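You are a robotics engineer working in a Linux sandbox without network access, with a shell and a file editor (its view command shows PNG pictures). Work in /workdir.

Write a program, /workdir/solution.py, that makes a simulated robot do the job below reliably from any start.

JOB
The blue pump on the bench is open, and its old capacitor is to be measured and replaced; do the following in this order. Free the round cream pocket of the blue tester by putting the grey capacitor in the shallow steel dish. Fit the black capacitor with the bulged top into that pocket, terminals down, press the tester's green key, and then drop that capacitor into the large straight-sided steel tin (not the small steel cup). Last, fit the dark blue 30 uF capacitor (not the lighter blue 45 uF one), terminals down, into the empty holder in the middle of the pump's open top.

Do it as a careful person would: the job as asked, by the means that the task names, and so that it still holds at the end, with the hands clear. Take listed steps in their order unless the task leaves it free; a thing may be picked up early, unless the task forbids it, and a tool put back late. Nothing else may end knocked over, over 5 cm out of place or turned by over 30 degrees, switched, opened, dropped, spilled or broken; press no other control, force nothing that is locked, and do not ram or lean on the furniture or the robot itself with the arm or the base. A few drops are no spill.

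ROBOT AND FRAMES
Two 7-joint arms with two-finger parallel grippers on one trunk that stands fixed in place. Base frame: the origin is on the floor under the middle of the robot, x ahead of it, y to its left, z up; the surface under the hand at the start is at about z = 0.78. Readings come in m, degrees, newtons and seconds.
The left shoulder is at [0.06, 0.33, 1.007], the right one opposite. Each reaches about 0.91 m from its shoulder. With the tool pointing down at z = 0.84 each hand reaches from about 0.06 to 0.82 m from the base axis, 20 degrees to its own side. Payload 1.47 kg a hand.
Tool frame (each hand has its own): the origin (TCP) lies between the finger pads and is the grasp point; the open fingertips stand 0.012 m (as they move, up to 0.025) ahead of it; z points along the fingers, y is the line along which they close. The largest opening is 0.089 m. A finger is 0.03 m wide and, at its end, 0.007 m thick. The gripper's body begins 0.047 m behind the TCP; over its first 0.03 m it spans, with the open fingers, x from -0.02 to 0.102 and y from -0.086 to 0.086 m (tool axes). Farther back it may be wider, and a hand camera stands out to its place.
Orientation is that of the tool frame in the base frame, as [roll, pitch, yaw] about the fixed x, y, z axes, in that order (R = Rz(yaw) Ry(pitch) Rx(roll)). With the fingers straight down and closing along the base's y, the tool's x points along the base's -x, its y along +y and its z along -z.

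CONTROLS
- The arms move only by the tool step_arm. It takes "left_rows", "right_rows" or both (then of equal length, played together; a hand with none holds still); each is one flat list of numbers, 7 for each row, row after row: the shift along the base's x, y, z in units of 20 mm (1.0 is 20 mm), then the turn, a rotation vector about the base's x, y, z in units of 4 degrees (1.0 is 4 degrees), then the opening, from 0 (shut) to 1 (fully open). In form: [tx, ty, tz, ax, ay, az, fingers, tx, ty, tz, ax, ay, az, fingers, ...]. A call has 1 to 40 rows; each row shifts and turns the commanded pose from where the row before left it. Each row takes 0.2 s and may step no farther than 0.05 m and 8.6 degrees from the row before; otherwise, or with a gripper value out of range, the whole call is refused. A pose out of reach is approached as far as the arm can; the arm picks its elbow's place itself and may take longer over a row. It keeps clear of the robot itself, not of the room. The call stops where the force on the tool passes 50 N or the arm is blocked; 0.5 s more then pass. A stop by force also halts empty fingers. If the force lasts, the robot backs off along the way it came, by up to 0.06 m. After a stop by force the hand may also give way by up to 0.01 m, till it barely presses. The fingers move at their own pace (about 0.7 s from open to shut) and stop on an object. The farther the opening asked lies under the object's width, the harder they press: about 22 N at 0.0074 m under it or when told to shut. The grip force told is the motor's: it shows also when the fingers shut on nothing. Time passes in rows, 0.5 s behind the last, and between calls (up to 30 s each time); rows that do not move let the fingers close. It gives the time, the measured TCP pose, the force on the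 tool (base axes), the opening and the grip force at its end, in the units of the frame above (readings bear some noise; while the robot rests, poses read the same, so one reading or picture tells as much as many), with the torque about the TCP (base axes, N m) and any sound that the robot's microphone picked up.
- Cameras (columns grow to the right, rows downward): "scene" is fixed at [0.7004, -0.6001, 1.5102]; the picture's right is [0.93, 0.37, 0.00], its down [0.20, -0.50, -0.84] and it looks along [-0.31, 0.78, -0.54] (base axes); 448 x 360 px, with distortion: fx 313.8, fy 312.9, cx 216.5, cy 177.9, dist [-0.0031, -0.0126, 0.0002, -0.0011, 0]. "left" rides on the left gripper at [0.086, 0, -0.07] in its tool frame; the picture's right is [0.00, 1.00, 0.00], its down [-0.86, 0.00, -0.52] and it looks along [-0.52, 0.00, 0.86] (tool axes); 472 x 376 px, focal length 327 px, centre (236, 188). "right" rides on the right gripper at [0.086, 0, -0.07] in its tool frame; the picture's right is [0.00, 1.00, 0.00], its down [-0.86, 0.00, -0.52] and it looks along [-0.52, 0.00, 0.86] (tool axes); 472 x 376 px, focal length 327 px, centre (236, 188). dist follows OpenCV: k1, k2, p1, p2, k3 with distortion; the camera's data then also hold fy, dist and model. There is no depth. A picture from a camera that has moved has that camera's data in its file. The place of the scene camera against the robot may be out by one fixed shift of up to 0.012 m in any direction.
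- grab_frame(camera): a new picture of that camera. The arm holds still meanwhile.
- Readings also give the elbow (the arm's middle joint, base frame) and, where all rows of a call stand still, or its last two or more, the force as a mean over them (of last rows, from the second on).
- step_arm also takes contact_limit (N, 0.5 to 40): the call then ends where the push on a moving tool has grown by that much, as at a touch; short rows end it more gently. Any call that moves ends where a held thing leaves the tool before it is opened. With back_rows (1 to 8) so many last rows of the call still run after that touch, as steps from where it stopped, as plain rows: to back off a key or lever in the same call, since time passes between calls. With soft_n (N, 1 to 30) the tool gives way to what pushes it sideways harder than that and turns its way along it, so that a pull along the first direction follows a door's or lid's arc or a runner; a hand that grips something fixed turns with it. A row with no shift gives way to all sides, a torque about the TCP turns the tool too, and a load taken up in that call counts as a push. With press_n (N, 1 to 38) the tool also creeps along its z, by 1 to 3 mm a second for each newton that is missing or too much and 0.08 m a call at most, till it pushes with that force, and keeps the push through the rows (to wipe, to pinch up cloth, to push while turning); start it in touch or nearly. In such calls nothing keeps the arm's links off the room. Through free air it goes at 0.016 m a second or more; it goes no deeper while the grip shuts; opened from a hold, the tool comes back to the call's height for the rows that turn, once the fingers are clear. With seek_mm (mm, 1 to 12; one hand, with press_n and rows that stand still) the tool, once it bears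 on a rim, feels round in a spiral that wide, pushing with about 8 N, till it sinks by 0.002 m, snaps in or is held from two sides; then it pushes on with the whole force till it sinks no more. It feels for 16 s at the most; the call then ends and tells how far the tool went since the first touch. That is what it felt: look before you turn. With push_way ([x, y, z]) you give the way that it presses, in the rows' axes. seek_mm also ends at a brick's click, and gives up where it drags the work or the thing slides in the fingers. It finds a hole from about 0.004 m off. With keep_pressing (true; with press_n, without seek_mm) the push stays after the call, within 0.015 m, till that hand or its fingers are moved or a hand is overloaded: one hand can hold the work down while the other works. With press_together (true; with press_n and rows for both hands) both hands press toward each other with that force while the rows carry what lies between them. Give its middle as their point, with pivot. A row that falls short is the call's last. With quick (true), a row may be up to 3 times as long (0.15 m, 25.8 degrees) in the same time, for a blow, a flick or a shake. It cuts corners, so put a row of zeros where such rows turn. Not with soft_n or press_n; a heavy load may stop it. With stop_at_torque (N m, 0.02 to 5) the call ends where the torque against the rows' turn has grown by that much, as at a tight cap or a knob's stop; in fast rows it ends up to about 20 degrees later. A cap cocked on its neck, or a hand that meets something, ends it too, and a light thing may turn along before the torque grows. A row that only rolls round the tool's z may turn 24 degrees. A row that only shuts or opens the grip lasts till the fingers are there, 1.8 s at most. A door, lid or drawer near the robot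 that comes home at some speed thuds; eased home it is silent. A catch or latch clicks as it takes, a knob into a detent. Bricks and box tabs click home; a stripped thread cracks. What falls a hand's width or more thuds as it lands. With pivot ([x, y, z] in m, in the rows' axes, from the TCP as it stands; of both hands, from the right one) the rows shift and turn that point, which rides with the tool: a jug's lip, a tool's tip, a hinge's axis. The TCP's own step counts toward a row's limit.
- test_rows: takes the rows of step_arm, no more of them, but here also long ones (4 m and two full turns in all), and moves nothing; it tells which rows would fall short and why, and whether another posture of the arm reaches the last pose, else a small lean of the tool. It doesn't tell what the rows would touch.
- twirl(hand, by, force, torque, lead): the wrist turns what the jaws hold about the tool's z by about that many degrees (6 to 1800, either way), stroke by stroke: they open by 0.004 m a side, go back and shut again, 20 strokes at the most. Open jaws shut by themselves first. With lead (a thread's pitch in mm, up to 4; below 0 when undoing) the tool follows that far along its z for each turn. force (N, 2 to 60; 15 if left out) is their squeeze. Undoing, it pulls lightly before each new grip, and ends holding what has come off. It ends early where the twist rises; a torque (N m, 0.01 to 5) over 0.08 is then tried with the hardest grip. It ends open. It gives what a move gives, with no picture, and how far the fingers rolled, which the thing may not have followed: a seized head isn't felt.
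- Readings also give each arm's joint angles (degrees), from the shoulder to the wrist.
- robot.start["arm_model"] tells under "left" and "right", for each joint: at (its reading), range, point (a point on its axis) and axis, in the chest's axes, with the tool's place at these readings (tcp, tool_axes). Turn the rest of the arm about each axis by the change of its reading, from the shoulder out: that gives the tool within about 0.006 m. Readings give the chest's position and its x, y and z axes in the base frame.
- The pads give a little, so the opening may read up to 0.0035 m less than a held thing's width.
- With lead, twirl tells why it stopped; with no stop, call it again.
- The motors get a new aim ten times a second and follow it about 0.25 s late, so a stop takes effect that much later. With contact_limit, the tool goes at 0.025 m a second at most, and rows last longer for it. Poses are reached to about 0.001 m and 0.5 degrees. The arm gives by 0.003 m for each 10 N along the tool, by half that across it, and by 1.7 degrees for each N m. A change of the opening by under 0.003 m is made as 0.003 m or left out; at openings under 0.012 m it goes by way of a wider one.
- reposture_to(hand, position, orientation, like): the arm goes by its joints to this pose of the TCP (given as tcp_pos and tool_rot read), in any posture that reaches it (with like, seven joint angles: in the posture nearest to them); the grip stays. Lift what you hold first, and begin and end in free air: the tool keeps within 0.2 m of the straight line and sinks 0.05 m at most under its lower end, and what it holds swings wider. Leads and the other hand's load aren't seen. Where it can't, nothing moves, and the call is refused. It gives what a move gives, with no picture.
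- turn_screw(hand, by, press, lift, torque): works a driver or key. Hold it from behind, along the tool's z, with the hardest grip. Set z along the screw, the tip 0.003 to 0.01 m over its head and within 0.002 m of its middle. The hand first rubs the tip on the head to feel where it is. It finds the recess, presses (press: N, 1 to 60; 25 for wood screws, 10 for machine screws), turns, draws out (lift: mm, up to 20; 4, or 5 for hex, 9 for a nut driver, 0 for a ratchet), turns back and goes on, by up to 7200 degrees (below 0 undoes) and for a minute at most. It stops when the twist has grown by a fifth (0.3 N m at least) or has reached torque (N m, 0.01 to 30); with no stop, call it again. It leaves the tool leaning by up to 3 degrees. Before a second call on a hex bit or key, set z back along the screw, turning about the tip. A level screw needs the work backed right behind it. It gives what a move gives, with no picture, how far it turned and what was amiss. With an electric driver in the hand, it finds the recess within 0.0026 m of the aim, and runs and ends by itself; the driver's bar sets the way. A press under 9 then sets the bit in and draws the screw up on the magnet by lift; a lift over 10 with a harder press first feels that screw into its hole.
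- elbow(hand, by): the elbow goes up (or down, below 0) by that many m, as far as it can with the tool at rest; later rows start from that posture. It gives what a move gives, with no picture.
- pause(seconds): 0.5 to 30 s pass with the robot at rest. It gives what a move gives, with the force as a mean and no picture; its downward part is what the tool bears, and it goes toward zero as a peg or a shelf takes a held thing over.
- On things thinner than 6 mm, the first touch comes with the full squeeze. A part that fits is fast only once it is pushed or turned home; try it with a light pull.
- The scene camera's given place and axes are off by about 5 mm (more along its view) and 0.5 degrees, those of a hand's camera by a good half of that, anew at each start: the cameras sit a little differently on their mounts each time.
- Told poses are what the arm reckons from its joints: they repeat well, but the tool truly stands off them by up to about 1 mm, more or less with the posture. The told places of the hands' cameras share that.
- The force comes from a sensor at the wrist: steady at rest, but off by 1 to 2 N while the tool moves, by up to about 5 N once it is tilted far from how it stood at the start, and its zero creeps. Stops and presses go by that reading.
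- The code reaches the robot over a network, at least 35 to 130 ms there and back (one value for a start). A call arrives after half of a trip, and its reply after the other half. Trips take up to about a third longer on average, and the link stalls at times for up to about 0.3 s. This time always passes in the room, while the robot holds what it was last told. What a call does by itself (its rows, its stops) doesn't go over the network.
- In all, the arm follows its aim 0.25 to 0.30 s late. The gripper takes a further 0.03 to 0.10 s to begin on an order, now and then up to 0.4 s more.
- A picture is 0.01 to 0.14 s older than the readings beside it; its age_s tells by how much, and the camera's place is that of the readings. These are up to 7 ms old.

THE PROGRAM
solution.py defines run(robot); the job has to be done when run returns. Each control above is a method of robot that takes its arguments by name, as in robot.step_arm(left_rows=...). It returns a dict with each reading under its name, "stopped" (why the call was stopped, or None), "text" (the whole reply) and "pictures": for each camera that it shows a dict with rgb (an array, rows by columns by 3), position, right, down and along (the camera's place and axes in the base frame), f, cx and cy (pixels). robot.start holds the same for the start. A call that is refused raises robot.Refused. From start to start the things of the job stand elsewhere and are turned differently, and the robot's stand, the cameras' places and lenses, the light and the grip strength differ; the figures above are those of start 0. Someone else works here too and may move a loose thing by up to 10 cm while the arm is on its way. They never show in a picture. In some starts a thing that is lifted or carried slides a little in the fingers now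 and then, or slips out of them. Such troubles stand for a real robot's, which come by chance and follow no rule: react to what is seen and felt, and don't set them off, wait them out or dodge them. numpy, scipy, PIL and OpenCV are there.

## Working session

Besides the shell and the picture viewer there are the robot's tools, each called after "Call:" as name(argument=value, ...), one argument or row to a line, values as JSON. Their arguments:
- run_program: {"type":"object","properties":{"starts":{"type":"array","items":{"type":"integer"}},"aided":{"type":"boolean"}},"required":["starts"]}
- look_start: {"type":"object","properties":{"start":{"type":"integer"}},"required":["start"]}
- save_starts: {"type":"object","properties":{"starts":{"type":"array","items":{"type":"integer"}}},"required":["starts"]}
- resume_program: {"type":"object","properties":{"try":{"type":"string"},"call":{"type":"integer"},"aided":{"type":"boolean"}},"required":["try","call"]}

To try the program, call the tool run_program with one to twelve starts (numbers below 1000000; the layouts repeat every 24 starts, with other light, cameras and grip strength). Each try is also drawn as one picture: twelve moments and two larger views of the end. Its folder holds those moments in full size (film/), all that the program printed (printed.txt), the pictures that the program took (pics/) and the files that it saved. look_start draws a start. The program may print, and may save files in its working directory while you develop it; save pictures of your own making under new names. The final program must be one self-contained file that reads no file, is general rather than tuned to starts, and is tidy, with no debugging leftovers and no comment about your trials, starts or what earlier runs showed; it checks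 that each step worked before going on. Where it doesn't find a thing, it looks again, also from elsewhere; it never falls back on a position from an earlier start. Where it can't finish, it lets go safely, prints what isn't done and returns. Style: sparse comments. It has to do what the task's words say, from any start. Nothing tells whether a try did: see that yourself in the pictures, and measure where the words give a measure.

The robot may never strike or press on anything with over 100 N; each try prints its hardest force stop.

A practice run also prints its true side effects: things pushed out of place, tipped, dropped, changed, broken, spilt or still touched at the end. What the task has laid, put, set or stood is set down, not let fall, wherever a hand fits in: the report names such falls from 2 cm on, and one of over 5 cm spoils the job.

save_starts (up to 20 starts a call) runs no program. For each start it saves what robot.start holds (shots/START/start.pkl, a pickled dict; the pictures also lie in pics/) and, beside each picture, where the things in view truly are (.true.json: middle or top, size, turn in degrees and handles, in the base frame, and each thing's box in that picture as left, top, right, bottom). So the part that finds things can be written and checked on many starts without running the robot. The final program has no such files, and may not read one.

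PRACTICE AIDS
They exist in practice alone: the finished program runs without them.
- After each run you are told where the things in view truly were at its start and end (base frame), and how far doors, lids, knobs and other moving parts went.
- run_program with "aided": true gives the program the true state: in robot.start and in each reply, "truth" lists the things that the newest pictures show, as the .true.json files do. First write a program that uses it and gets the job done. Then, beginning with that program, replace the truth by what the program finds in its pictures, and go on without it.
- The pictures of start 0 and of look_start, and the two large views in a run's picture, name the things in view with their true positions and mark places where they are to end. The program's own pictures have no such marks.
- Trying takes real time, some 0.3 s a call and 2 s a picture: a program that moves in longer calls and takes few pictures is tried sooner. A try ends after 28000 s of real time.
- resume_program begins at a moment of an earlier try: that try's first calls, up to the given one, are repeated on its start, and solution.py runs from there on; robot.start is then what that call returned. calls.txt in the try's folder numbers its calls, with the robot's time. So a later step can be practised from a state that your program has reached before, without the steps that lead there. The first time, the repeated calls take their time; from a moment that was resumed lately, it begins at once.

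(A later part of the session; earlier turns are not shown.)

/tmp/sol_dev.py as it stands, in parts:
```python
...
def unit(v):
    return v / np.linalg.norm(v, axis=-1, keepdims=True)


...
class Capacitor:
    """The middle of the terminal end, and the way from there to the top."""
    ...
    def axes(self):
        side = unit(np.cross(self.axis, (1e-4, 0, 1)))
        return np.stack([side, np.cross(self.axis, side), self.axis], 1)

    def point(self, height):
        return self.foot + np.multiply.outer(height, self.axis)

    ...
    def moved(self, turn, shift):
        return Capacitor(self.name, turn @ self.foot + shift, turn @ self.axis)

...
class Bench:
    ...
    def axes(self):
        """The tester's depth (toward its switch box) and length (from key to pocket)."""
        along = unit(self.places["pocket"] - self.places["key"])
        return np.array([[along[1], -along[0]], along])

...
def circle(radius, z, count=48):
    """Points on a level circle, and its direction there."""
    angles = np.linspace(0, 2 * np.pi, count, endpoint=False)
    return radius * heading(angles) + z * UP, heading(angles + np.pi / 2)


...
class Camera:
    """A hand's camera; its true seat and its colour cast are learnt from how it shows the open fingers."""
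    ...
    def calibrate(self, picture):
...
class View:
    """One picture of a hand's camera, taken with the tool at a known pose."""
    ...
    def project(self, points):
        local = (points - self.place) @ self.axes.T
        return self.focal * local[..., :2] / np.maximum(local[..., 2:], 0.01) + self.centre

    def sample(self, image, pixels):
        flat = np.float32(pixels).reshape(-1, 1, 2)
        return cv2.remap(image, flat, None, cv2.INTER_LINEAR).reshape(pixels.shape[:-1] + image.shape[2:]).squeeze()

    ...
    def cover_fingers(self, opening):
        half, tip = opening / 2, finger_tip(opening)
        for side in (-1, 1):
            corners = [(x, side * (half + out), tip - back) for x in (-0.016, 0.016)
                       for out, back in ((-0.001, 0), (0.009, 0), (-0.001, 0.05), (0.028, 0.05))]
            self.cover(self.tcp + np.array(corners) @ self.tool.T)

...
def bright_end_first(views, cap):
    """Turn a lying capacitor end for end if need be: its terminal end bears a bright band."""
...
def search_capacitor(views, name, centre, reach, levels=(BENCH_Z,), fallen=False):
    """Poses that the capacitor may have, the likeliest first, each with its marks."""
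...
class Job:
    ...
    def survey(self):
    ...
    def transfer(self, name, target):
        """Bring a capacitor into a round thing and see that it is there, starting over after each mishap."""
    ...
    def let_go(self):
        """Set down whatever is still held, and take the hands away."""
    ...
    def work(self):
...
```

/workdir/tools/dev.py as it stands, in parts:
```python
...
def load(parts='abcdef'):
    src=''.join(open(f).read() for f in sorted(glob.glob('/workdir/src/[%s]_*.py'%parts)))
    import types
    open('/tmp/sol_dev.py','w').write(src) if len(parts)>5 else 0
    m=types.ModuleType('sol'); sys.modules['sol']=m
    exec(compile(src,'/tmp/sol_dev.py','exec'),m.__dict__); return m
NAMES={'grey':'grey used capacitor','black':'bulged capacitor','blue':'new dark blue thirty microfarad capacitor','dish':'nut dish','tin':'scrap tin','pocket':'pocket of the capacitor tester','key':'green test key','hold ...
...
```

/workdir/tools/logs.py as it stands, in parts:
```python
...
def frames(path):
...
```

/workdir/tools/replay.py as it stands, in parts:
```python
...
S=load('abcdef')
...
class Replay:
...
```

```bash
cd /workdir; ls runs/027*; ls runs/027_start80; cat runs/027_start80/printed.txt | head -40; cat tools/tr.py tools/showf.py tools/t_fit.py tools/logger.py tools/inject3.py
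```

```text
runs/027_start75:
calls.txt
film
film.png
log.pkl
pics
printed.txt
solution.py
trace.txt

runs/027_start76:
calls.txt
film
film.png
log.pkl
pics
printed.txt
solution.py
trace.txt

runs/027_start77:
calls.txt
film
film.png
log.pkl
pics
printed.txt
solution.py
trace.txt

runs/027_start78:
calls.txt
film
film.png
log.pkl
pics
printed.txt
solution.py
trace.txt

runs/027_start79:
calls.txt
film
film.png
log.pkl
pics
printed.txt
solution.py
trace.txt

runs/027_start80:
calls.txt
film
film.png
log.pkl
pics
printed.txt
solution.py
trace.txt

runs/027_start81:
calls.txt
film
film.png
log.pkl
pics
printed.txt
solution.py
trace.txt

runs/027_start82:
calls.txt
film
film.png
log.pkl
pics
printed.txt
solution.py
trace.txt

runs/027_start83:
calls.txt
film
film.png
log.pkl
pics
printed.txt
solution.py
trace.txt

runs/027_start84:
calls.txt
film
film.png
log.pkl
pics
printed.txt
solution.py
trace.txt
calls.txt
film
film.png
log.pkl
pics
printed.txt
solution.py
trace.txt
INJECTED [-0.113 -0.1  ] 1.152
the blue capacitor slipped out of the fingers
the blue capacitor is not where it was
GIVEUP the blue capacitor cannot be found
import sys,re
d=sys.argv[1]; a,b=int(sys.argv[2]),int(sys.argv[3])
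for l in open(d+'/trace.txt'):
    n=int(l.split()[0])
    if a<=n<=b:
        l=l.replace('/move/order','').replace('/swing/order','').replace('grab_frame ','PIC ').replace(', ',',').replace('/look_at/look','')
        l=re.sub(r"\{'stops so far': \d+\}",'',l)
        print(l.rstrip()[:170])
import sys; sys.path.insert(0,'tools')
from logs import *; from mont import mont; import cv2
path=sys.argv[1]; ids=list(map(int,sys.argv[3:]))
F={ (f['i'],f['cam']):f for f in frames(path+'/log.pkl')}
ims=[]
for i in ids:
    for (j,c),f in F.items():
        if j==i and c!='scene':
            im=np.ascontiguousarray(f['pic']['rgb']).copy(); cv2.putText(im,str(i),(5,20),0,.7,(255,0,0),2); ims.append(im)
while len(ims)%3: ims.append(0*ims[0])
cv2.imwrite(sys.argv[2],np.vstack([np.hstack(ims[i:i+3]) for i in range(0,len(ims),3)])[...,::-1])
import sys; sys.path.insert(0,'tools')
from replay import *
import io,contextlib
cur={}
def truth(name):
    R=cur['R']
    T=R.log[R.i][2].get('truth',[]); T=T['things'] if isinstance(T,dict) else T
    t=[x for x in T if x['name']==NAMES[name]]
    return (np.round(t[0]['centre'],3),t[0].get('tilt')) if t else None
_fit=S.fit_capacitor
def fit(views,cap,*a,**k):
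    r=_fit(views,cap,*a,**k); who=sys._getframe(1).f_code.co_name
    if who in('look_closer','follow','pick') and (who!='follow' or sys._getframe(2).f_code.co_name=='confirm'):
        print(cur['R'].i,who,cap.name,'from',cap.middle.round(3),cap.axis.round(2),'to',r[0].middle.round(3),r[0].axis.round(2),'s%.2f c%.2f'%r[1:],'true',truth(cap.name))
    return r
S.fit_capacitor=fit
_sc=S.search_capacitor
def sc(views,name,*a,**k):
    r=_sc(views,name,*a,**k)
    print(cur['R'].i,'search',name,len(views),'true',truth(name))
    for c,s,col in r[:4]: print('    ',c.middle.round(3),c.axis.round(2),'s%.2f c%.2f m%.2f'%(s,col,s+.7*col))
    return r
S.search_capacitor=sc
R=Replay(sys.argv[1],int(sys.argv[2])); cur['R']=R; J=S.Job(R)
try: J.work()
except End: pass


import pickle, sys
_f=open('trace.txt','w')
def tr(*a): print(*a,file=_f,flush=True)
class Logged:
    def __init__(s,robot):
        s.r=robot; s.start=robot.start; s.Refused=robot.Refused; s.log=[('start',{},robot.start,[])]; s.n=0
    def __getattr__(s,name):
        f=getattr(s.r,name)
        def call(**kw):
            fr=sys._getframe(1); st=[]
            while fr and len(st)<7:
                if fr.f_code.co_name in('run','_run'): break
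                st.append(fr.f_code.co_name); fr=fr.f_back
            s.n+=1
            try: r=f(**kw)
            except s.Refused as e:
                tr(s.n,name,'REFUSED',e); print(s.n,name,'REFUSED',e); raise
            s.log.append((name,kw,r,st))
            h=kw.get('hand') or kw.get('camera') or ('left' if 'left_rows' in kw else 'right')
            if h+'_tcp_pos' in r:
                extra={k:v for k,v in r.items() if not k.startswith(('left','right','chest')) and k not in('stopped','time_s','text','pictures','truth')}
                tr(s.n,r['time_s'],'/'.join(st[2::-1]),h[0],r[h+'_tcp_pos'],r[h+'_tool_rot'],'F',r[h+'_wrist_force'],'o',r[h+'_opening'],r[h+'_grip_force'],('CONTACT' if 'as much as was asked' in str(r['stopped']) else r['stopped']) or '',{k:v for k,v in extra.items() if not k.startswith('stopped')} or '')
            else: tr(s.n,name,'/'.join(st[2::-1]),h,'#%d'%(len(s.log)-1))
            return r
        return call
_run=run
def run(robot):
    L=Logged(robot)
    try: _run(L)
    except Exception:
        import traceback; traceback.print_exc(file=sys.stdout)
    finally: pickle.dump(L.log,open('log.pkl','wb'))

_order=Arm.order
_state={'rng':None,'done':False}
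def _inj(self,control,tcp,axes,may_stop=False,**kw):
    if _state['rng'] is None:
        _state['rng']=np.random.default_rng(int(self.robot.start['pictures']['left']['rgb'].sum()))
    rng=_state['rng']
    if self.load and self.load.name=='blue' and not _state['done'] and self.held.foot[2]>.98 and (rng.random()<.45 or 'contact_limit' in kw):
        _state['done']=True
        way=tcp-self.tcp; w=unit(at_height(way,0)+1e-3*heading(rng.uniform(0,6.28)))*rng.uniform(0,.7)
        row=[float(v) for v in w]+[0,0,0]; back=[-v for v in row]
        self.robot.step_arm(**{self.hand+'_rows':(row+[.6])*3+(back+[0])*3+[0]*7}); self.robot.step_arm(**{self.hand+'_rows':[0]*7})
        print('INJECTED',((self.held.foot[:2]-self.bench.places['holder'])@self.bench.axes().T).round(3),self.held.foot[2].round(3))
    return _order(self,control,tcp,axes,may_stop,**kw)
Arm.order=_inj
def _work(self):
    try:
        self.survey(); self.transfer('blue','holder'); print('OK')
    except GiveUp as why: print('GIVEUP',why)
    self.let_go()
Job.work=_work
```

```bash
cd /workdir; cat tools/replay.py tools/logs.py tools/check.py | head -220
```

```text
"""replay(run, upto) -> job after the logged calls; uses the current src (same decisions as long as it is unchanged)"""
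import os; os.environ['OMP_NUM_THREADS']=os.environ['OPENBLAS_NUM_THREADS']='1'
import sys; sys.path.insert(0,'/workdir/tools')
from dev import *
S=load('abcdef')
class End(Exception): pass
class Replay:
    class Refused(Exception): pass
    def __init__(s,path,upto,hook=None):
        s.log=[e for e in pickle.load(open(path+'/log.pkl','rb'))]; s.start=s.log[0][2]; s.i=0; s.upto=upto; s.hook=hook
    def __getattr__(s,name):
        def call(**kw):
            if s.hook: s.hook(s)
            s.i+=1
            while s.i<len(s.log) and s.log[s.i][3][:1]==['_inj']: s.i+=1
            if s.i>s.upto or s.i>=len(s.log): raise End
            n,k,r,st=s.log[s.i]
            if n!=name and name=='step_arm' and s.log[s.i-1][0]=='pause': s.i-=1; return s.log[s.i][2]
            if n!=name: print('DIVERGED',s.i,n,name); raise End
            return r
        return call
def replay(path,upto,hook=None):
    R=Replay(path,upto); J=S.Job(R); R.hook=hook and (lambda R:hook(R.i,J))
    try: J.work()
    except End: pass
    return J,R
if __name__=='__main__':
    last={}
    def hook(i,J):
        now={**{k:tuple(v.round(3)) for k,v in J.bench.places.items()},**{k:tuple(np.r_[c.foot,c.axis].round(3)) for k,c in J.bench.capacitors.items()}}
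            if k not in last or np.abs(np.subtract(v,last[k])).max()>.003: print(i,k,np.array(v)); last[k]=v
        for k in list(last):
            if k not in now: print(i,k,'gone'); del last[k]
    replay(sys.argv[1],int(sys.argv[2]),hook)
import pickle,glob,numpy as np
def runs(pat='runs/00[4-9]_start*'):
    return [p for p in sorted(glob.glob(pat+'/log.pkl')) if '005_' not in p]
def frames(path):
    L=pickle.load(open(path,'rb')); last=dict(L[0][2]); out=[]
    for i,(name,kw,r,st) in enumerate(L):
        if 'left_tcp_pos' in r or 'right_tcp_pos' in r: last.update({k:v for k,v in r.items() if k not in('pictures','truth')})
        for cam,p in (r.get('pictures') or {}).items():
            T=r.get('truth',[]); T=T['things'] if isinstance(T,dict) else T
            out.append(dict(i=i,cam=cam,pic=p,read=dict(last),truth={t['name']:t for t in T},st='/'.join(st[2::-1]),start=L[0][2]))
    return out
"""end state from the last truth seen of each thing, and the slips with their landings"""
import sys,pickle,glob,numpy as np
sys.path.insert(0,'tools')
from dev import NAMES
for d in sys.argv[1:]:
    L=pickle.load(open(d+'/log.pkl','rb')); last={}; ev=[]; held=False; pend=None; t0=0; keyok=None
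    for i,(n,kw,r,st) in enumerate(L):
        T=r.get('truth',[]); T=T['things'] if isinstance(T,dict) else T
        T={t['name']:t for t in T}
        if r.get('pictures'):
            for k,nm in NAMES.items():
                if nm in T: last[k]=T[nm]
            if pend and NAMES[pend] in T:
                t=T[NAMES[pend]]; ev[-1]+=' -> %s tilt %s'%(np.round(t['centre'],2),t.get('tilt')); pend=None
        if 'click' in str(r.get('heard')) and 'press_key' in st and keyok is None and last:
            keyok=(last['black'].get('tilt'),np.round(np.array(last['black']['centre'])-last['pocket']['top'],3))
        h=kw.get('hand') or ('left' if 'left_rows' in kw else 'right')
        if n in('step_arm','reposture_to'):
            o=r[h+'_opening']; g=r[h+'_grip_force']
            if 'grip' in st[:4] and 'pick' in st and .037<o<.044:
                held=True; t0=r['time_s']; p0=np.array(r[h+'_tcp_pos'])
                who=min(('grey','black','blue'),key=lambda k:np.linalg.norm(np.array(last[k]['centre'])-p0) if k in last else 9)
            elif held and o>.05: held=False
            elif held and o<.036:
                held=False; pend=who if last else None; p=np.array(r[h+'_tcp_pos'])
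                ev.append('   %d %s lost in %s %.1fs after grip, up %.3f away %.3f'%(i,who,'/'.join(x for x in st[3::-1] if x not in('order','move','transfer')),r['time_s']-t0,p[2]-p0[2],np.linalg.norm((p-p0)[:2])))
    pos=lambda k:np.array(last[k].get('centre') or last[k]['top'])
    s=''
    if last:
        for c,t,lim in(('grey','dish',.045),('black','tin',.04),('blue','holder',.004)):
            ok=c in last and t in last and np.linalg.norm((pos(c)-pos(t))[:2])<lim and pos(c)[2]<{'dish':.84,'tin':.84,'holder':1.093}[t]
            s+=' '+c+(':ok' if ok else ':BAD')
    if last and (last['blue'].get('tilt',0)>3 or keyok is None or keyok[0]>3 or abs(keyok[1][2]-.045)>.002): s+=' BAD blue tilt %s key %s'%(last['blue'].get('tilt'),keyok)
    if ev or 'BAD' in s: print(d,s); print('\n'.join(ev))
```

```bash
cd /workdir; python tools/tr.py runs/027_start80 20 80; python tools/showf.py runs/027_start80 v/a1.png 32 34 37 40 49 60 63 73 76
```

```text
20 45.4 travel/swing/_inj l [0.4884,0.441,1.2296] [-179.8,-10.2,14.6] F [0.3,-0.6,0.3] o 0.0 22.3
21 46.5 swing/_inj/order l [0.559,0.5238,1.2062] [179.9,-10.5,21.0] F [0.0,-0.7,0.6] o 0.0 23.1
22 49.1 swing/_inj/order r [0.2274,-0.5288,1.2996] [179.9,-19.8,-50.0] F [-0.2,-0.4,0.0] o 0.0887 0.1
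23 50.5 move/_inj/order l [0.5587,0.5237,1.206] [180.0,-10.6,21.2] F [0.3,-0.3,0.3] o 0.0492 0.0
24 53.5 swing/_inj/order l [0.479,0.4927,1.1495] [-179.9,-40.0,21.3] F [0.4,-0.1,0.6] o 0.0492 0.0
25 55.2 swing/_inj/order l [0.4797,0.4926,1.1069] [-179.9,-40.0,21.3] F [0.2,-0.6,0.5] o 0.0492 0.0
26 56.6 move/_inj/order l [0.479,0.4926,1.1068] [-179.9,-40.0,21.3] F [0.2,-0.4,0.4] o 0.0887 0.0
27 PIC tour left #27
28 68.2 swing/_inj/order l [0.2269,0.5294,1.3005] [-180.0,-20.0,49.9] F [0.5,-0.4,0.0] o 0.0887 0.0
29 71.2 swing/_inj/order r [0.6947,-0.2447,1.2306] [179.6,-37.5,7.3] F [0.2,-1.0,0.5] o 0.0887 0.2
30 73.9 swing/_inj/order r [0.4329,0.4422,0.9656] [-179.6,-54.9,63.9] F [0.7,-0.2,1.2] o 0.0887 0.1
31 75.6 swing/_inj/order r [0.4319,0.4437,0.9166] [-179.7,-54.9,63.9] F [0.7,-0.6,1.1] o 0.0887 0.1
32 PIC look_closer right #32
33 81.4 swing/_inj/order r [0.3395,0.3843,0.9664] [-179.8,-62.0,68.4] F [0.2,-0.8,0.9] o 0.0887 0.1
34 PIC look_closer right #34
35 107.6 swing/_inj/order r [0.6657,-0.2335,1.1978] [-179.8,-41.3,8.8] F [0.0,-1.0,0.3] o 0.0887 0.1
36 109.7 swing/_inj/order r [0.2264,-0.5286,1.3002] [-180.0,-20.1,-49.8] F [-0.2,-0.8,0.6] o 0.0887 0.1
37 111.6 swing/_inj/order l [0.318,0.5954,1.2068] [176.0,-10.0,0.4] F [-0.3,-0.1,0.3] o 0.0887 0.1
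38 113.5 swing/_inj/order l [0.3756,0.6495,1.0841] [171.3,-25.0,-43.2] F [-0.1,-0.7,0.1] o 0.0887 0.0
39 115.3 swing/_inj/order l [0.4047,0.6834,0.9457] [-159.6,-42.1,-93.9] F [-0.2,-0.3,0.3] o 0.0887 0.0
40 PIC transfer/pick/look left #40
41 117.5 move/_inj/order l [0.4434,0.5969,0.86] [-159.7,-42.2,-93.9] F [-0.2,-0.3,0.0] o 0.0488 0.1
42 120.5 move/_inj/order l [0.4615,0.5587,0.8185] [-159.7,-42.2,-93.8] F [0.0,-0.8,0.2] o 0.0488 0.0
43 PIC transfer/pick/look left #43
44 122.5 move/_inj/order l [0.4614,0.5586,0.8185] [-159.6,-42.1,-94.1] F [0.1,-0.4,0.4] o 0.0395 27.6
45 PIC transfer/pick/look left #45
46 126.5 move/_inj/order l [0.4053,0.6773,0.9451] [-159.6,-42.1,-94.1] F [0.5,-0.8,-0.8] o 0.0395 27.4
47 130.7 swing/_inj/order l [0.4191,0.6324,1.0732] [179.4,-23.1,-49.1] F [-0.1,-0.3,-0.6] o 0.0395 27.5
48 132.6 swing/_inj/order l [0.4001,0.5675,1.2037] [-171.1,-20.6,-11.9] F [-0.2,-0.4,-0.9] o 0.0395 27.7
49 134.4 swing/_inj/order l [0.3396,0.4962,1.32] [179.8,-44.9,30.9] F [0.3,0.2,-0.8] o 0.0395 27.9
50 136.4 swing/_inj/order l [0.4155,0.4615,1.1077] [-179.9,-25.6,66.2] F [0.0,0.0,-0.7] o 0.0395 27.3
51 138.5 swing/_inj/order l [0.4107,0.3979,0.9454] [-179.9,-43.4,90.3] F [0.4,0.0,-1.1] o 0.0395 27.9
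52 PIC transfer/put/look left #52
53 139.8 move/_inj/order l [0.4104,0.3985,0.9458] [180.0,-43.3,90.5] F [0.0,0.0,-0.7] o 0.0395 28.6
54 144.9 move/_inj/order l [0.4104,0.3987,0.8331] [-180.0,-43.2,90.9] F [0.3,0.0,-0.5] o 0.0395 27.6
55 PIC transfer/put/look left #55
56 146.1 move/_inj/order l [0.4101,0.3985,0.827] [-179.8,-42.7,90.8] F [0.5,0.1,-0.5] o 0.0395 28.4
57 147.5 move/_inj/order l [0.4111,0.3983,0.8189] [-180.0,-43.1,91.0] F [0.1,-0.6,1.2] o 0.0395 28.2 CONTACT
58 148.9 move/_inj/order l [0.4111,0.3983,0.819] [-179.9,-42.6,90.4] F [0.1,-0.5,0.4] o 0.0655 0.0
59 150.9 move/_inj/order l [0.4107,0.398,0.9554] [-179.9,-42.5,90.3] F [-0.1,0.2,0.1] o 0.0655 0.1
60 PIC _work/transfer/look left #60
61 167.9 swing/_inj/order l [0.4107,0.3988,1.0063] [-179.9,-42.5,90.3] F [0.3,-0.3,0.3] o 0.0655 0.1
62 170.2 swing/_inj/order l [0.3911,0.4332,0.9459] [171.5,25.7,86.8] F [0.3,-0.6,0.0] o 0.0659 0.0
63 PIC transfer/pick/look left #63
64 171.7 move/_inj/order l [0.4007,0.4324,0.8729] [171.6,25.6,86.7] F [0.3,-0.1,0.7] o 0.0659 0.2
65 174.7 move/_inj/order l [0.409,0.4323,0.8132] [171.6,25.6,86.8] F [-0.1,-0.3,0.6] o 0.0659 0.2
66 PIC transfer/pick/look left #66
67 176.3 move/_inj/order l [0.4088,0.4322,0.8133] [171.6,25.6,86.8] F [0.0,-0.1,0.5] o 0.0401 28.3
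68 PIC transfer/pick/look left #68
69 179.7 move/_inj/order l [0.392,0.4331,0.9462] [171.6,25.6,86.8] F [0.3,-0.6,-0.6] o 0.0401 28.1
70 181.9 swing/_inj/order l [0.3511,0.4003,0.9829] [-162.3,-11.6,69.1] F [-0.4,-0.1,-0.8] o 0.0401 28.0
71 184.5 swing/_inj/order l [0.4053,0.3706,1.1475] [-179.5,-64.5,68.3] F [0.6,-0.1,-0.4] o 0.0401 27.5
72 186.7 swing/_inj/order l [0.4047,0.3703,0.9485] [-180.0,-64.8,68.8] F [0.4,-0.2,-0.3] o 0.0401 27.5
73 PIC transfer/put/look left #73
74 187.9 move/_inj/order l [0.4049,0.3702,0.949] [179.8,-64.2,69.0] F [0.6,-0.4,-0.4] o 0.0401 28.2
75 193.2 move/_inj/order l [0.4046,0.3709,0.8331] [179.8,-64.3,68.9] F [0.8,-0.4,0.0] o 0.0401 27.7
76 PIC transfer/put/look left #76
77 194.5 move/_inj/order l [0.4048,0.371,0.8265] [179.8,-64.3,68.9] F [0.6,-0.5,-0.5] o 0.0401 27.7
78 195.7 move/_inj/order l [0.4052,0.3708,0.8221] [179.7,-64.3,69.1] F [0.5,-0.6,0.9] o 0.0401 27.5 CONTACT
79 196.9 move/_inj/order l [0.4052,0.3708,0.8221] [179.7,-64.3,69.0] F [0.2,-0.2,0.7] o 0.0659 0.1
80 199.1 move/_inj/order l [0.404,0.3702,0.9581] [179.7,-64.3,69.0] F [0.5,-0.5,0.5] o 0.0659 0.0
```

View /workdir/v/a1.png

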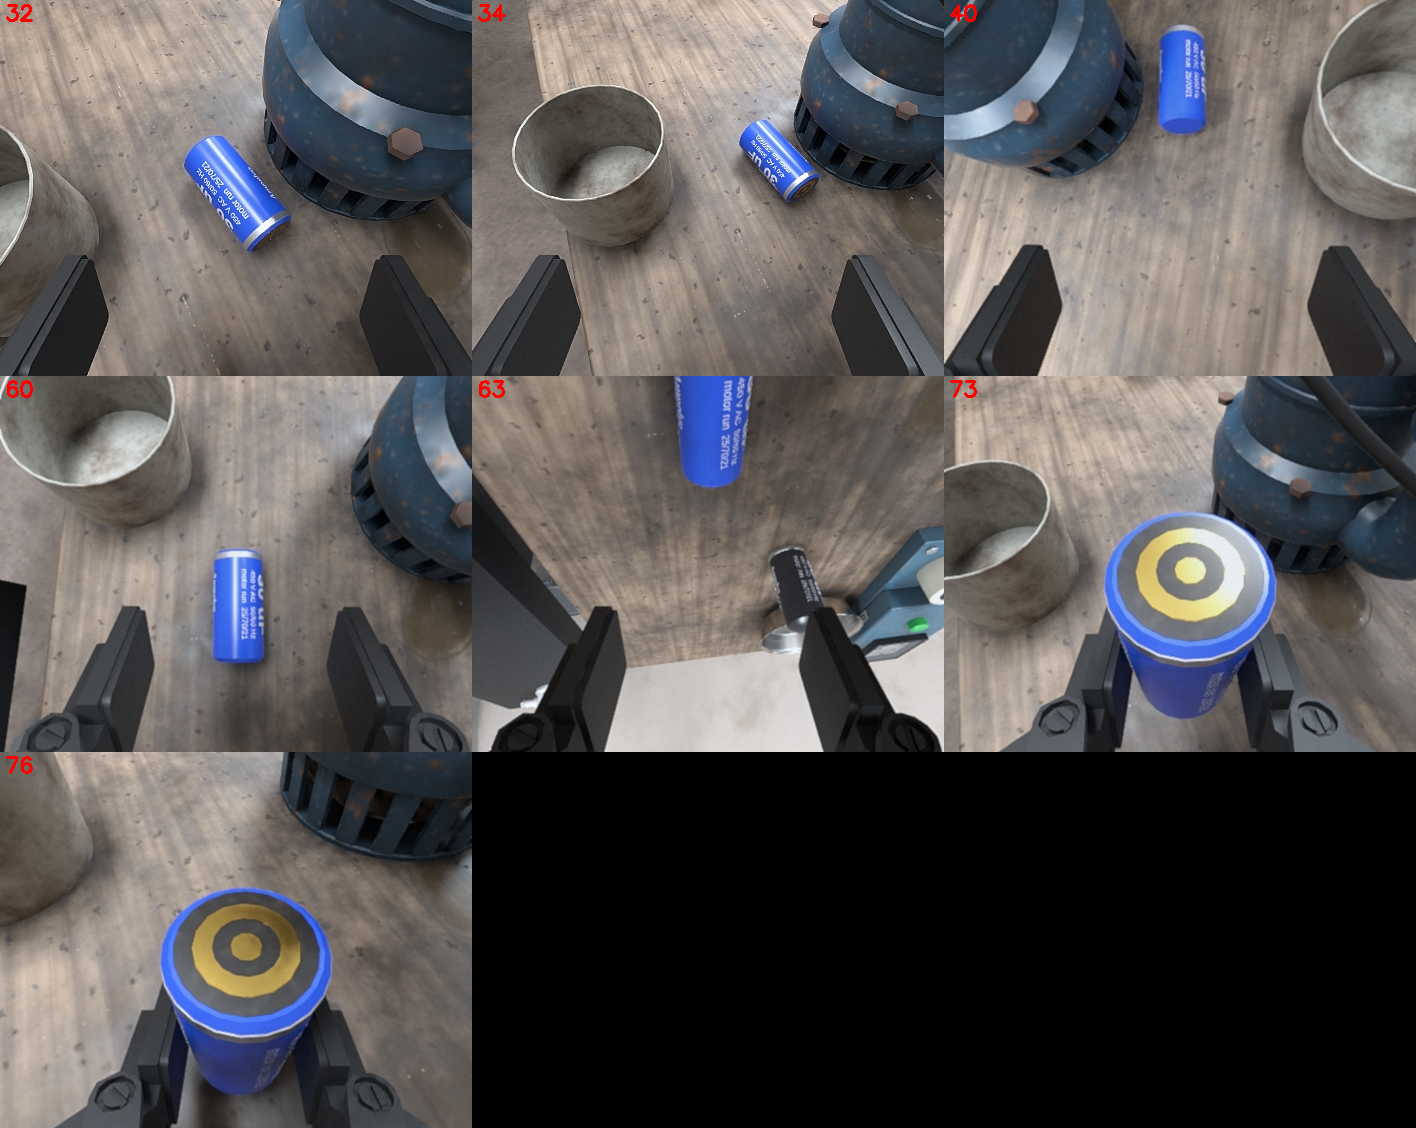

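```bash
cd /workdir; cat tools/dev.py | head -40; cat > tools/t_end.py <<'E'
import sys; sys.path.insert(0,'tools')
from replay import *
def _work(self):
    try:
        self.survey(); self.transfer('blue','holder'); print('OK')
    except S.GiveUp as why: print('GIVEUP',why)
    self.let_go()
if len(sys.argv)>3: S.Job.work=_work
_b=S.bright_end_first
def b(views,cap):
    r=_b(views,cap)
    print(R.i,'end',cap.foot.round(3),cap.axis.round(2),'->',r.foot.round(3),r.axis.round(2))
    for end in (cap,S.Capacitor(cap.name, cap.point(cap.length), -cap.axis)):
        for view in views:
            facing = S.circle(S.CAP_RADIUS, 0)[0] @ cap.axes.T
            facing = facing[facing @ S.unit(view.place - cap.middle) > 0.4 * S.CAP_RADIUS]
            print([int(np.median(view.sample(view.lab[..., 0], view.project(end.point(h) + facing)))) for h in np.arange(-.006,.016,.001)])
    T=R.log[R.i][2]['truth']; T=T['things'] if isinstance(T,dict) else T
    print([t for t in T if t['name']==NAMES[cap.name]])
    return r
S.bright_end_first=b
last={}
def hook(R):
    i=R.i
    now={k:tuple(np.r_[c.foot,c.axis].round(3)) for k,c in J.bench.capacitors.items()}
    for k,v in now.items():
        if k not in last or np.abs(np.subtract(v,last[k])).max()>.003: print(i,k,np.array(v)); last[k]=v
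R=Replay(sys.argv[1],int(sys.argv[2]),hook); J=S.Job(R)
try: J.work()
except End: pass
E
python tools/t_end.py runs/027_start80 70 b
```

```text
import sys,pickle,json,glob,numpy as np
np.set_printoptions(precision=4,suppress=True,linewidth=160)
def load(parts='abcdef'):
    src=''.join(open(f).read() for f in sorted(glob.glob('/workdir/src/[%s]_*.py'%parts)))
    import types
    open('/tmp/sol_dev.py','w').write(src) if len(parts)>5 else 0
    m=types.ModuleType('sol'); sys.modules['sol']=m
    exec(compile(src,'/tmp/sol_dev.py','exec'),m.__dict__); return m
NAMES={'grey':'grey used capacitor','black':'bulged capacitor','blue':'new dark blue thirty microfarad capacitor','dish':'nut dish','tin':'scrap tin','pocket':'pocket of the capacitor tester','key':'green test key','holder':'blue pump capacitor holder'}
def start(s): return pickle.load(open(f'/workdir/shots/{s}/start.pkl','rb'))
def truth(s):
    T={}
    for c in ['scene','right','left']:
        for t in json.load(open(f'/workdir/shots/{s}/pics/000_{c}.true.json'))['things']: T[t['name']]=t
    P={k:np.array((T[n].get('centre') or T[n]['top'])[:2]) for k,n in NAMES.items() if n in T}
    v=(P['pocket']-P['key']); v/=np.linalg.norm(v); a=np.round(np.arctan2(v[1],v[0])/(np.pi/4))*np.pi/4; v=np.array([np.cos(a),np.sin(a)]); u=np.array([v[1],-v[0]])
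    P['holder']=P['pocket']-0.1*u+0.325*v
    return P
5 grey [0.699 0.215 0.801 0.    0.    1.   ]
5 black [0.498 0.245 0.781 0.    0.    1.   ]
5 blue [0.417 0.358 0.781 0.    0.    1.   ]
the blue capacitor slipped out of the fingers
34 end [0.463 0.576 0.797] [ 0.18 -0.98  0.02] -> [0.463 0.576 0.797] [ 0.18 -0.98  0.02]
[61, 61, 61, 61, 61, 61, 61, 61, 61, 60, 60, 60, 60, 60, 61, 61, 57, 58, 54, 53, 53, 53]
[70, 68, 68, 68, 68, 68, 68, 68, 68, 69, 69, 70, 70, 70, 70, 70, 67, 61, 53, 54, 54, 55]
[59, 62, 62, 60, 49, 42, 43, 43, 43, 43, 43, 43, 43, 43, 46, 46, 46, 52, 53, 53, 54, 54]
[60, 61, 63, 57, 48, 44, 45, 45, 45, 45, 45, 45, 45, 48, 50, 50, 53, 54, 55, 55, 57, 58]
[{'name': 'new dark blue thirty microfarad capacitor', 'centre': [0.472, 0.527, 0.8], 'size': [0.04, 0.04, 0.085], 'yaw': -169.0, 'tilt': 90, 'foot_top_z': [0.777, 0.824]}]
34 blue [ 0.463  0.576  0.8    0.18  -0.984  0.   ]
40 blue [ 0.465  0.571  0.8    0.172 -0.985  0.   ]
57 blue [ 0.412  0.386  0.8   -0.017  1.     0.   ]
60 blue [ 0.411  0.39   0.8   -0.007  1.     0.   ]
```

```bash
cd /workdir; cat > tools/mk_lying.py <<'E'
"""collect close views of lying capacitors, with fitted poses"""
import os; os.environ['OMP_NUM_THREADS']='1'
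import sys; sys.path.insert(0,'tools')
from dev import *; from logs import *
import cv2
from scipy.spatial.transform import Rotation
S=load('abcdef'); out=[]
for p in sorted(glob.glob('runs/0[12]*_start*/log.pkl')):
    try: F=frames(p)
    except Exception as e: print(p,e); continue
    cams={}
    for f in F:
        c=f['cam']
        if c=='scene' or c+'_tcp_pos' not in f['read']: continue
        if 'look_closer' not in open(p.replace('log.pkl','trace.txt')).read(): break
        todo=[k for k in('black','blue') if NAMES[k] in f['truth'] and abs(f['truth'][NAMES[k]].get('tilt',0)-90)<35]
        tcp=np.array(f['read'][c+'_tcp_pos']); tool=Rotation.from_euler('xyz',f['read'][c+'_tool_rot'],degrees=True).as_matrix(); o=f['read'][c+'_opening']
        cam=cams.setdefault(c,S.Camera())
        if o>.0877 and len(cam.fingers)<2: cam.calibrate(f['pic'])
        if o<.0877 or not cam.casts: continue
        for k in todo:
            mid=np.array(f['truth'][NAMES[k]]['centre'])
            v=S.View(f['pic'],cam,tcp,tool); v.cover_fingers(o)
            if np.linalg.norm(v.place-mid)>.45 or np.abs(v.project(mid)-v.centre).max()>150: continue
            fits=S.search_capacitor([v],k,mid,.02,levels=[mid[2]-.02],fallen=True)
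            fits=[x for x in fits if x[0].axis[2]<.6 and np.linalg.norm(x[0].middle-mid)<.012]
            if fits:
                cap=fits[0][0]; out.append(dict(p=p,i=f['i'],name=k,pic=f['pic'],cam=(cam.place,cam.axes,cam.casts),tcp=tcp,tool=tool,foot=cap.foot,axis=cap.axis,t=f['truth'][NAMES[k]]))
                print(p,f['i'],k,np.degrees(np.arctan2(cap.axis[1],cap.axis[0])).round(),f['truth'][NAMES[k]]['yaw'],f['truth'][NAMES[k]]['tilt'],flush=True)
pickle.dump(out,open('/workdir/v/lying.pkl','wb'))
E
timeout 570 python tools/mk_lying.py > /tmp/ly.txt 2>&1; wc -l /tmp/ly.txt; head -50 /tmp/ly.txt
```

```text
79 /tmp/ly.txt
runs/019_start12/log.pkl 106 black 77.0 -13.0 90
runs/019_start12/log.pkl 108 black 76.0 -13.0 90
runs/019_start12/log.pkl 118 black 77.0 -13.0 90
runs/019_start12/log.pkl 120 black 77.0 -13.0 90
runs/019_start12/log.pkl 122 black 78.0 -13.0 90
runs/019_start14/log.pkl 108 black 104.0 -166.0 90
runs/019_start14/log.pkl 117 black 103.0 -166.0 90
runs/019_start14/log.pkl 119 black 104.0 -166.0 90
runs/019_start14/log.pkl 140 black -75.0 -166.0 90
runs/019_start14/log.pkl 140 blue -174.0 -85.0 90
runs/019_start14/log.pkl 142 blue -175.0 -85.0 90
runs/019_start14/log.pkl 144 blue -174.0 -85.0 90
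runs/019_start14/log.pkl 159 blue -174.0 -84.0 90
runs/019_start14/log.pkl 161 blue -174.0 -84.0 90
runs/019_start14/log.pkl 163 blue -174.0 -84.0 90
runs/019_start14/log.pkl 165 blue 6.0 -84.0 90
runs/019_start2/log.pkl 147 blue -72.0 18.0 90
runs/019_start2/log.pkl 149 blue -72.0 18.0 90
runs/019_start2/log.pkl 151 blue -72.0 18.0 90
runs/019_start8/log.pkl 164 black -11.0 80.0 90
runs/019_start8/log.pkl 166 black -9.0 80.0 90
runs/019_start8/log.pkl 168 black -8.0 80.0 90
runs/019_start8/log.pkl 173 black -9.0 80.0 90
runs/019_start8/log.pkl 184 black -11.0 79.0 90
runs/019_start8/log.pkl 186 black -10.0 79.0 90
runs/019_start8/log.pkl 188 black -11.0 79.0 90
runs/019_start8/log.pkl 190 black -10.0 79.0 90
runs/019_start9/log.pkl 143 black -92.0 178.0 90
runs/019_start9/log.pkl 146 black -92.0 178.0 90
runs/019_start9/log.pkl 149 black 2.0 178.0 90
runs/024_start1029/log.pkl 76 black -97.0 -8.0 90
runs/024_start1029/log.pkl 78 black -96.0 -8.0 90
runs/024_start1029/log.pkl 80 black -97.0 -8.0 90
runs/024_start1029/log.pkl 82 black 82.0 -8.0 90
runs/024_start53/log.pkl 86 black 163.0 -107.0 90
runs/024_start53/log.pkl 88 black 163.0 -107.0 90
runs/024_start53/log.pkl 90 black 164.0 -107.0 90
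runs/024_start53/log.pkl 93 black -107.0 -107.0 90
runs/026_start66/log.pkl 137 blue -120.0 150.0 90
runs/026_start66/log.pkl 139 blue 60.0 150.0 90
runs/026_start66/log.pkl 141 blue 60.0 150.0 90
runs/026_start69/log.pkl 136 blue -25.0 -115.0 90
runs/026_start69/log.pkl 138 blue -25.0 -115.0 90
runs/026_start69/log.pkl 141 blue 155.0 -115.0 90
runs/026_start71/log.pkl 139 blue 127.0 37.0 90
runs/026_start71/log.pkl 141 blue -53.0 37.0 90
runs/026_start71/log.pkl 143 blue -55.0 37.0 90
runs/026_start71/log.pkl 171 blue -76.0 11.0 90
runs/026_start72/log.pkl 132 blue 141.0 -128.0 90
runs/026_start72/log.pkl 136 blue 142.0 -128.0 90
```

```bash
cd /workdir; cat > tools/t_band.py <<'E'
import sys; sys.path.insert(0,'tools')
from dev import *; import cv2
S=load('abcdef'); D=pickle.load(open('v/lying.pkl','rb'))
def view(d):
    cam=S.Camera(); cam.place,cam.axes,cam.casts=d['cam']; v=S.View(d['pic'],cam,d['tcp'],d['tool']); v.cover_fingers(.0887); return v
def band(view,end):
    facing=S.circle(S.CAP_RADIUS,0)[0]@end.axes.T
    facing=facing[facing@S.unit(view.place-end.middle)>0.4*S.CAP_RADIUS]
    rings=np.median(view.sample(view.lab,view.project(end.point(np.arange(-0.008,0.0185,0.001))[:,None]+facing)),1)
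    return ((rings[4:-4]-rings[:-8])*(rings[4:-4]-rings[8:])).sum(1).max()
ims=[]
for n,d in enumerate(D):
    v=view(d); cap=S.Capacitor(d['name'],d['foot'],d['axis']); flip=lambda c:S.Capacitor(c.name,c.point(c.length),-c.axis)
    if band(v,flip(cap))>band(v,cap): cap=flip(cap)
    res=[(band(v,c),band(v,flip(c))) for c in (cap.moved(np.eye(3),s*cap.axis) for s in (-.007,0,.007))]
    old=[S.bright_end_first([v],c).axis@cap.axis>0 for c in (cap.moved(np.eye(3),s*cap.axis) for s in (-.007,0,.007))]
    if min(a/max(b,1) for a,b in res)<4: print(n,d['p'],d['i'],d['name'],np.round(res).astype(int).tolist(),np.array(old).astype(int))
    w=S.unit(v.place-cap.middle); w=S.unit(w-(w@cap.axis)*cap.axis); s=np.cross(w,cap.axis)
    a=np.linspace(-1.3,1.3,50); pts=cap.point(np.arange(-.015,.1,.001))[None]+.02*(np.cos(a)[:,None,None]*w+np.sin(a)[:,None,None]*s)
    im=v.sample(np.ascontiguousarray(d['pic']['rgb']),v.project(pts)); im=cv2.resize(im,None,fx=1.3,fy=1.3); cv2.putText(im,str(n),(60,15),0,.5,(255,0,0),1); ims.append(cv2.copyMakeBorder(im,1,1,1,1,0))
while len(ims)%8: ims.append(0*ims[0])
cv2.imwrite('v/a1.png',np.vstack([np.hstack(ims[i:i+8]) for i in range(0,len(ims),8)])[...,::-1])
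E
python tools/t_band.py
```

```text
11 runs/019_start14/log.pkl 144 blue [[3986, 28], [3986, 28], [58, 28]] [1 0 0]
15 runs/019_start14/log.pkl 165 blue [[1, 14], [69, 4], [69, 8]] [1 1 1]
25 runs/019_start8/log.pkl 188 black [[1535, 58], [1535, 58], [32, 58]] [1 1 0]
28 runs/019_start9/log.pkl 146 black [[494, 89], [494, 212], [494, 924]] [1 1 0]
29 runs/019_start9/log.pkl 149 black [[3, 7], [23, 7], [23, 7]] [1 1 1]
33 runs/024_start1029/log.pkl 82 black [[15, 4], [640, 2], [640, 2]] [1 1 1]
37 runs/024_start53/log.pkl 93 black [[-2, -1], [14, 11], [51, 11]] [0 0 0]
40 runs/026_start66/log.pkl 141 blue [[5, 8], [81, 6], [13, 1]] [1 1 1]
57 runs/026_start74/log.pkl 153 blue [[2, 968], [99, 7], [99, 7]] [0 1 1]
58 runs/027_start75/log.pkl 27 blue [[2267, 6], [2267, 22], [32, 22]] [1 1 1]
64 runs/027_start77/log.pkl 36 blue [[154, 138], [154, 138], [3, 138]] [0 0 0]
68 runs/027_start80/log.pkl 40 blue [[0, 3], [43, 1], [63, 1]] [1 1 0]
69 runs/027_start81/log.pkl 26 blue [[2544, 112], [2544, 112], [30, 112]] [1 1 1]
```

View /workdir/v/a1.png

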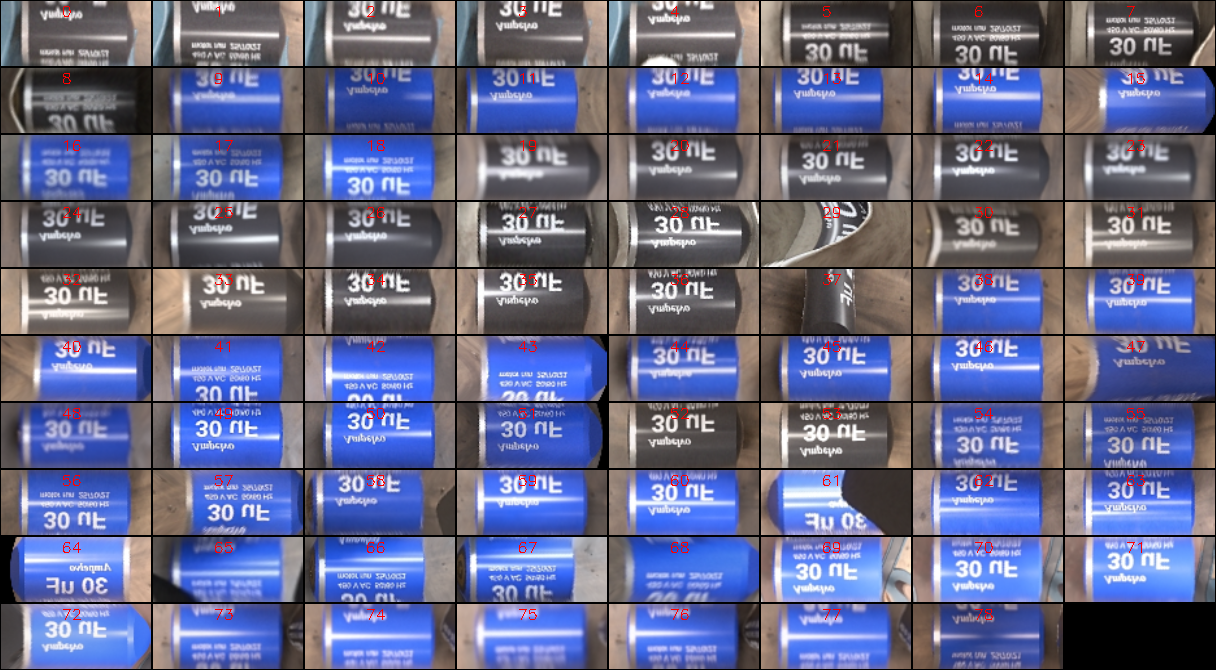

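```bash
cd /workdir; cat runs/027_start84/printed.txt | uniq -c; python tools/tr.py runs/027_start84 18 100; python tools/check.py runs/027_start84
```

```text
      1 INJECTED [-0.11  -0.108] 1.152
      2 the blue capacitor slipped out of the fingers
     17 the spot is out of reach with this grip
      1 GIVEUP the blue capacitor does not get into the holder
18 41.4 swing/_inj/order l [0.5485,0.2482,1.2063] [179.8,-31.4,-9.2] F [0.0,-0.2,-0.2] o 0.0 22.7
19 44.0 swing/_inj/order r [0.227,-0.5288,1.3001] [-180.0,-20.1,-50.0] F [0.1,0.2,0.1] o 0.0888 0.0
20 46.2 move/_inj/order l [0.549,0.2496,1.2067] [179.8,-31.4,-9.2] F [0.4,-0.1,0.0] o 0.0483 0.2
21 48.1 swing/_inj/order l [0.4642,0.2623,1.1058] [179.9,-40.3,-9.4] F [0.5,-0.2,-0.4] o 0.0483 0.1
22 49.6 move/_inj/order l [0.4644,0.2627,1.1063] [179.9,-40.0,-9.4] F [0.2,0.2,-0.4] o 0.0883 0.1
23 PIC tour left #23
24 61.6 swing/_inj/order l [0.2266,0.5294,1.3003] [179.7,-20.2,50.4] F [-0.4,-0.2,-0.5] o 0.0883 0.1
25 64.2 swing/_inj/order r [0.5286,-0.3613,1.1474] [179.7,-25.6,-4.1] F [0.3,-0.1,0.1] o 0.0888 0.0
26 65.9 swing/_inj/order r [0.464,0.0314,0.9452] [179.9,-30.7,41.7] F [0.7,-0.1,1.0] o 0.0888 0.1
27 PIC look_closer right #27
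28 70.7 swing/_inj/order r [0.3876,0.0267,0.9504] [-180.0,-30.6,41.5] F [0.4,-0.2,0.6] o 0.0888 0.1
29 PIC look_closer right #29
30 90.3 swing/_inj/order r [0.4787,0.0231,0.9453] [172.1,21.8,92.0] F [0.1,0.5,-0.3] o 0.0888 0.0
31 PIC transfer/pick/look right #31
32 92.8 move/_inj/order r [0.488,0.0245,0.872] [172.0,21.7,91.9] F [0.0,0.1,-0.2] o 0.0659 0.1
33 95.9 move/_inj/order r [0.4964,0.0243,0.8132] [172.0,21.7,91.8] F [0.3,0.5,-0.4] o 0.0659 0.0
34 PIC transfer/pick/look right #34
35 97.5 move/_inj/order r [0.4962,0.0245,0.8134] [172.0,21.7,91.9] F [-0.1,0.5,0.0] o 0.0397 27.9
36 PIC transfer/pick/look right #36
37 99.2 move/_inj/order r [0.4899,0.0247,0.8645] [171.9,21.6,91.9] F [-0.5,0.2,-0.4] o 0.0 21.3 stopped in row 5 (right hand): the held thing left the tool; the commanded
38 101.8 move/_inj/order r [0.4898,0.0245,0.8648] [172.0,21.7,91.9] F [0.0,0.4,-0.3] o 0.0 21.5
39 103.2 move/_inj/order r [0.4898,0.0245,0.8648] [172.0,21.7,91.9] F [-0.4,0.4,-0.5] o 0.0488 0.1
40 105.6 move/_inj/order r [0.4901,0.025,0.9344] [172.0,21.7,91.9] F [0.1,0.6,-0.2] o 0.0488 0.1
41 107.2 swing/_inj/order r [0.4616,0.0009,1.1153] [-180.0,-31.1,39.6] F [0.6,-0.7,0.1] o 0.0488 0.1
42 108.7 move/_inj/order r [0.4619,0.0022,1.1156] [-180.0,-31.1,39.6] F [0.4,-0.1,0.2] o 0.0888 0.1
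43 PIC tour right #43
44 120.9 swing/_inj/order r [0.4682,0.0345,0.9441] [179.8,-31.1,41.7] F [0.3,-0.5,0.3] o 0.0888 0.1
45 PIC look_closer right #45
46 124.5 swing/_inj/order r [0.3891,0.0263,0.9508] [179.8,-31.2,41.6] F [0.5,-0.7,0.3] o 0.0888 0.0
47 PIC look_closer right #47
48 141.8 swing/_inj/order r [0.502,-0.3507,1.1421] [177.4,-25.9,-5.9] F [0.5,0.0,0.1] o 0.0888 0.1
49 144.4 swing/_inj/order r [0.2279,-0.5287,1.2997] [-180.0,-20.2,-50.0] F [-0.1,0.2,-0.5] o 0.0888 0.1
50 146.8 swing/_inj/order l [0.4454,0.371,1.2357] [-173.4,-22.0,-22.4] F [0.7,-0.1,-0.4] o 0.0883 0.0
51 149.2 swing/_inj/order l [0.4586,0.053,1.1457] [-163.9,-21.2,-91.4] F [0.3,0.1,-0.4] o 0.0883 0.1
52 151.5 swing/_inj/order l [0.4579,0.053,0.9456] [-164.0,-21.1,-91.4] F [0.6,-0.1,-0.2] o 0.0883 0.0
53 PIC transfer/pick/look left #53
54 153.2 move/_inj/order l [0.4778,0.0547,0.8706] [-164.0,-21.1,-90.8] F [0.3,0.1,-0.4] o 0.0664 0.1
55 156.2 move/_inj/order l [0.4924,0.0561,0.813] [-164.0,-21.1,-90.7] F [0.1,0.2,0.1] o 0.0664 0.0
56 PIC transfer/pick/look left #56
57 157.8 move/_inj/order l [0.4924,0.056,0.8136] [-164.0,-21.2,-90.7] F [-0.3,-0.2,2.7] o 0.0397 28.0
58 PIC transfer/pick/look left #58
59 161.3 move/_inj/order l [0.4568,0.0541,0.9456] [-164.1,-21.1,-90.7] F [0.5,0.5,-1.3] o 0.0397 28.1
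60 163.2 swing/_inj/order l [0.4653,0.0648,0.9462] [-174.4,-21.1,-53.5] F [0.4,0.2,-1.7] o 0.0397 28.4
61 165.0 swing/_inj/order l [0.4787,0.0793,0.9483] [-179.8,-21.1,-16.1] F [0.3,0.3,-1.2] o 0.0397 28.0
62 PIC transfer/put/look left #62
63 166.2 move/_inj/order l [0.4791,0.0796,0.9488] [180.0,-20.1,-16.0] F [0.5,0.2,-1.4] o 0.0397 28.4
64 171.4 move/_inj/order l [0.4783,0.0797,0.8355] [180.0,-20.1,-16.1] F [0.5,0.3,-1.0] o 0.0397 27.9
65 PIC transfer/put/look left #65
66 172.7 move/_inj/order l [0.4792,0.0797,0.8273] [-180.0,-19.4,-16.0] F [0.4,0.2,-0.8] o 0.0397 28.0
67 174.3 move/_inj/order l [0.4792,0.0797,0.8152] [179.8,-19.6,-15.9] F [0.6,0.3,-0.1] o 0.0397 28.1 CONTACT
68 175.5 move/_inj/order l [0.4785,0.0797,0.8155] [179.7,-19.1,-15.9] F [0.5,-0.1,-0.1] o 0.0659 0.1
69 177.8 move/_inj/order l [0.4784,0.0793,0.9575] [179.7,-19.1,-15.9] F [0.2,0.3,0.0] o 0.0659 0.0
70 PIC _work/transfer/look left #70
71 191.2 swing/_inj/order l [0.4532,0.0661,0.9448] [-172.3,15.8,-13.7] F [-0.4,0.5,-0.2] o 0.0659 0.0
72 PIC transfer/pick/look left #72
73 192.8 move/_inj/order l [0.4565,0.0758,0.8717] [-172.3,15.9,-13.7] F [0.0,0.4,-0.3] o 0.0488 0.0
74 195.8 move/_inj/order l [0.4583,0.0839,0.812] [-172.2,16.0,-13.7] F [0.1,0.5,-0.4] o 0.0488 0.0
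75 PIC transfer/pick/look left #75
76 197.2 move/_inj/order l [0.4582,0.0832,0.8124] [-172.3,15.9,-13.7] F [0.4,0.3,-0.3] o 0.0397 27.9
77 PIC transfer/pick/look left #77
78 200.7 move/_inj/order l [0.4535,0.0664,0.9458] [-172.3,16.0,-13.7] F [0.1,0.4,-1.3] o 0.0397 27.4
79 216.2 move/_inj/order l [0.4536,0.0667,0.8154] [-172.3,16.0,-13.7] F [0.4,0.3,-1.2] o 0.0397 27.1 CONTACT
80 217.7 move/_inj/order l [0.4536,0.0666,0.8154] [-172.3,16.0,-13.7] F [0.4,0.3,-0.1] o 0.0664 0.1
81 220.2 move/_inj/order l [0.4538,0.0667,0.9354] [-172.3,16.0,-13.7] F [0.3,0.2,-0.1] o 0.0664 0.0
82 222.2 swing/_inj/order l [0.4528,0.0662,1.2329] [180.0,-18.0,-33.9] F [-0.4,0.4,-0.1] o 0.0664 0.0
83 224.6 swing/_inj/order l [0.4255,0.3793,1.28] [-179.7,-18.9,7.8] F [0.3,0.2,-0.6] o 0.0664 0.0
84 226.3 swing/_inj/order l [0.2274,0.5287,1.3] [179.9,-19.9,50.2] F [0.1,0.2,-0.4] o 0.0664 0.0
runs/027_start84  grey:BAD black:BAD blue:BAD BAD blue tilt 90 key None
   16 blue lost in take/travel/swing/_inj 9.9s after grip, up 0.372 away 0.163 -> [0.49 0.06 0.8 ] tilt 90
   37 blue lost in pick/_inj 1.7s after grip, up 0.051 away 0.006 -> [0.5  0.06 0.8 ] tilt 90
```

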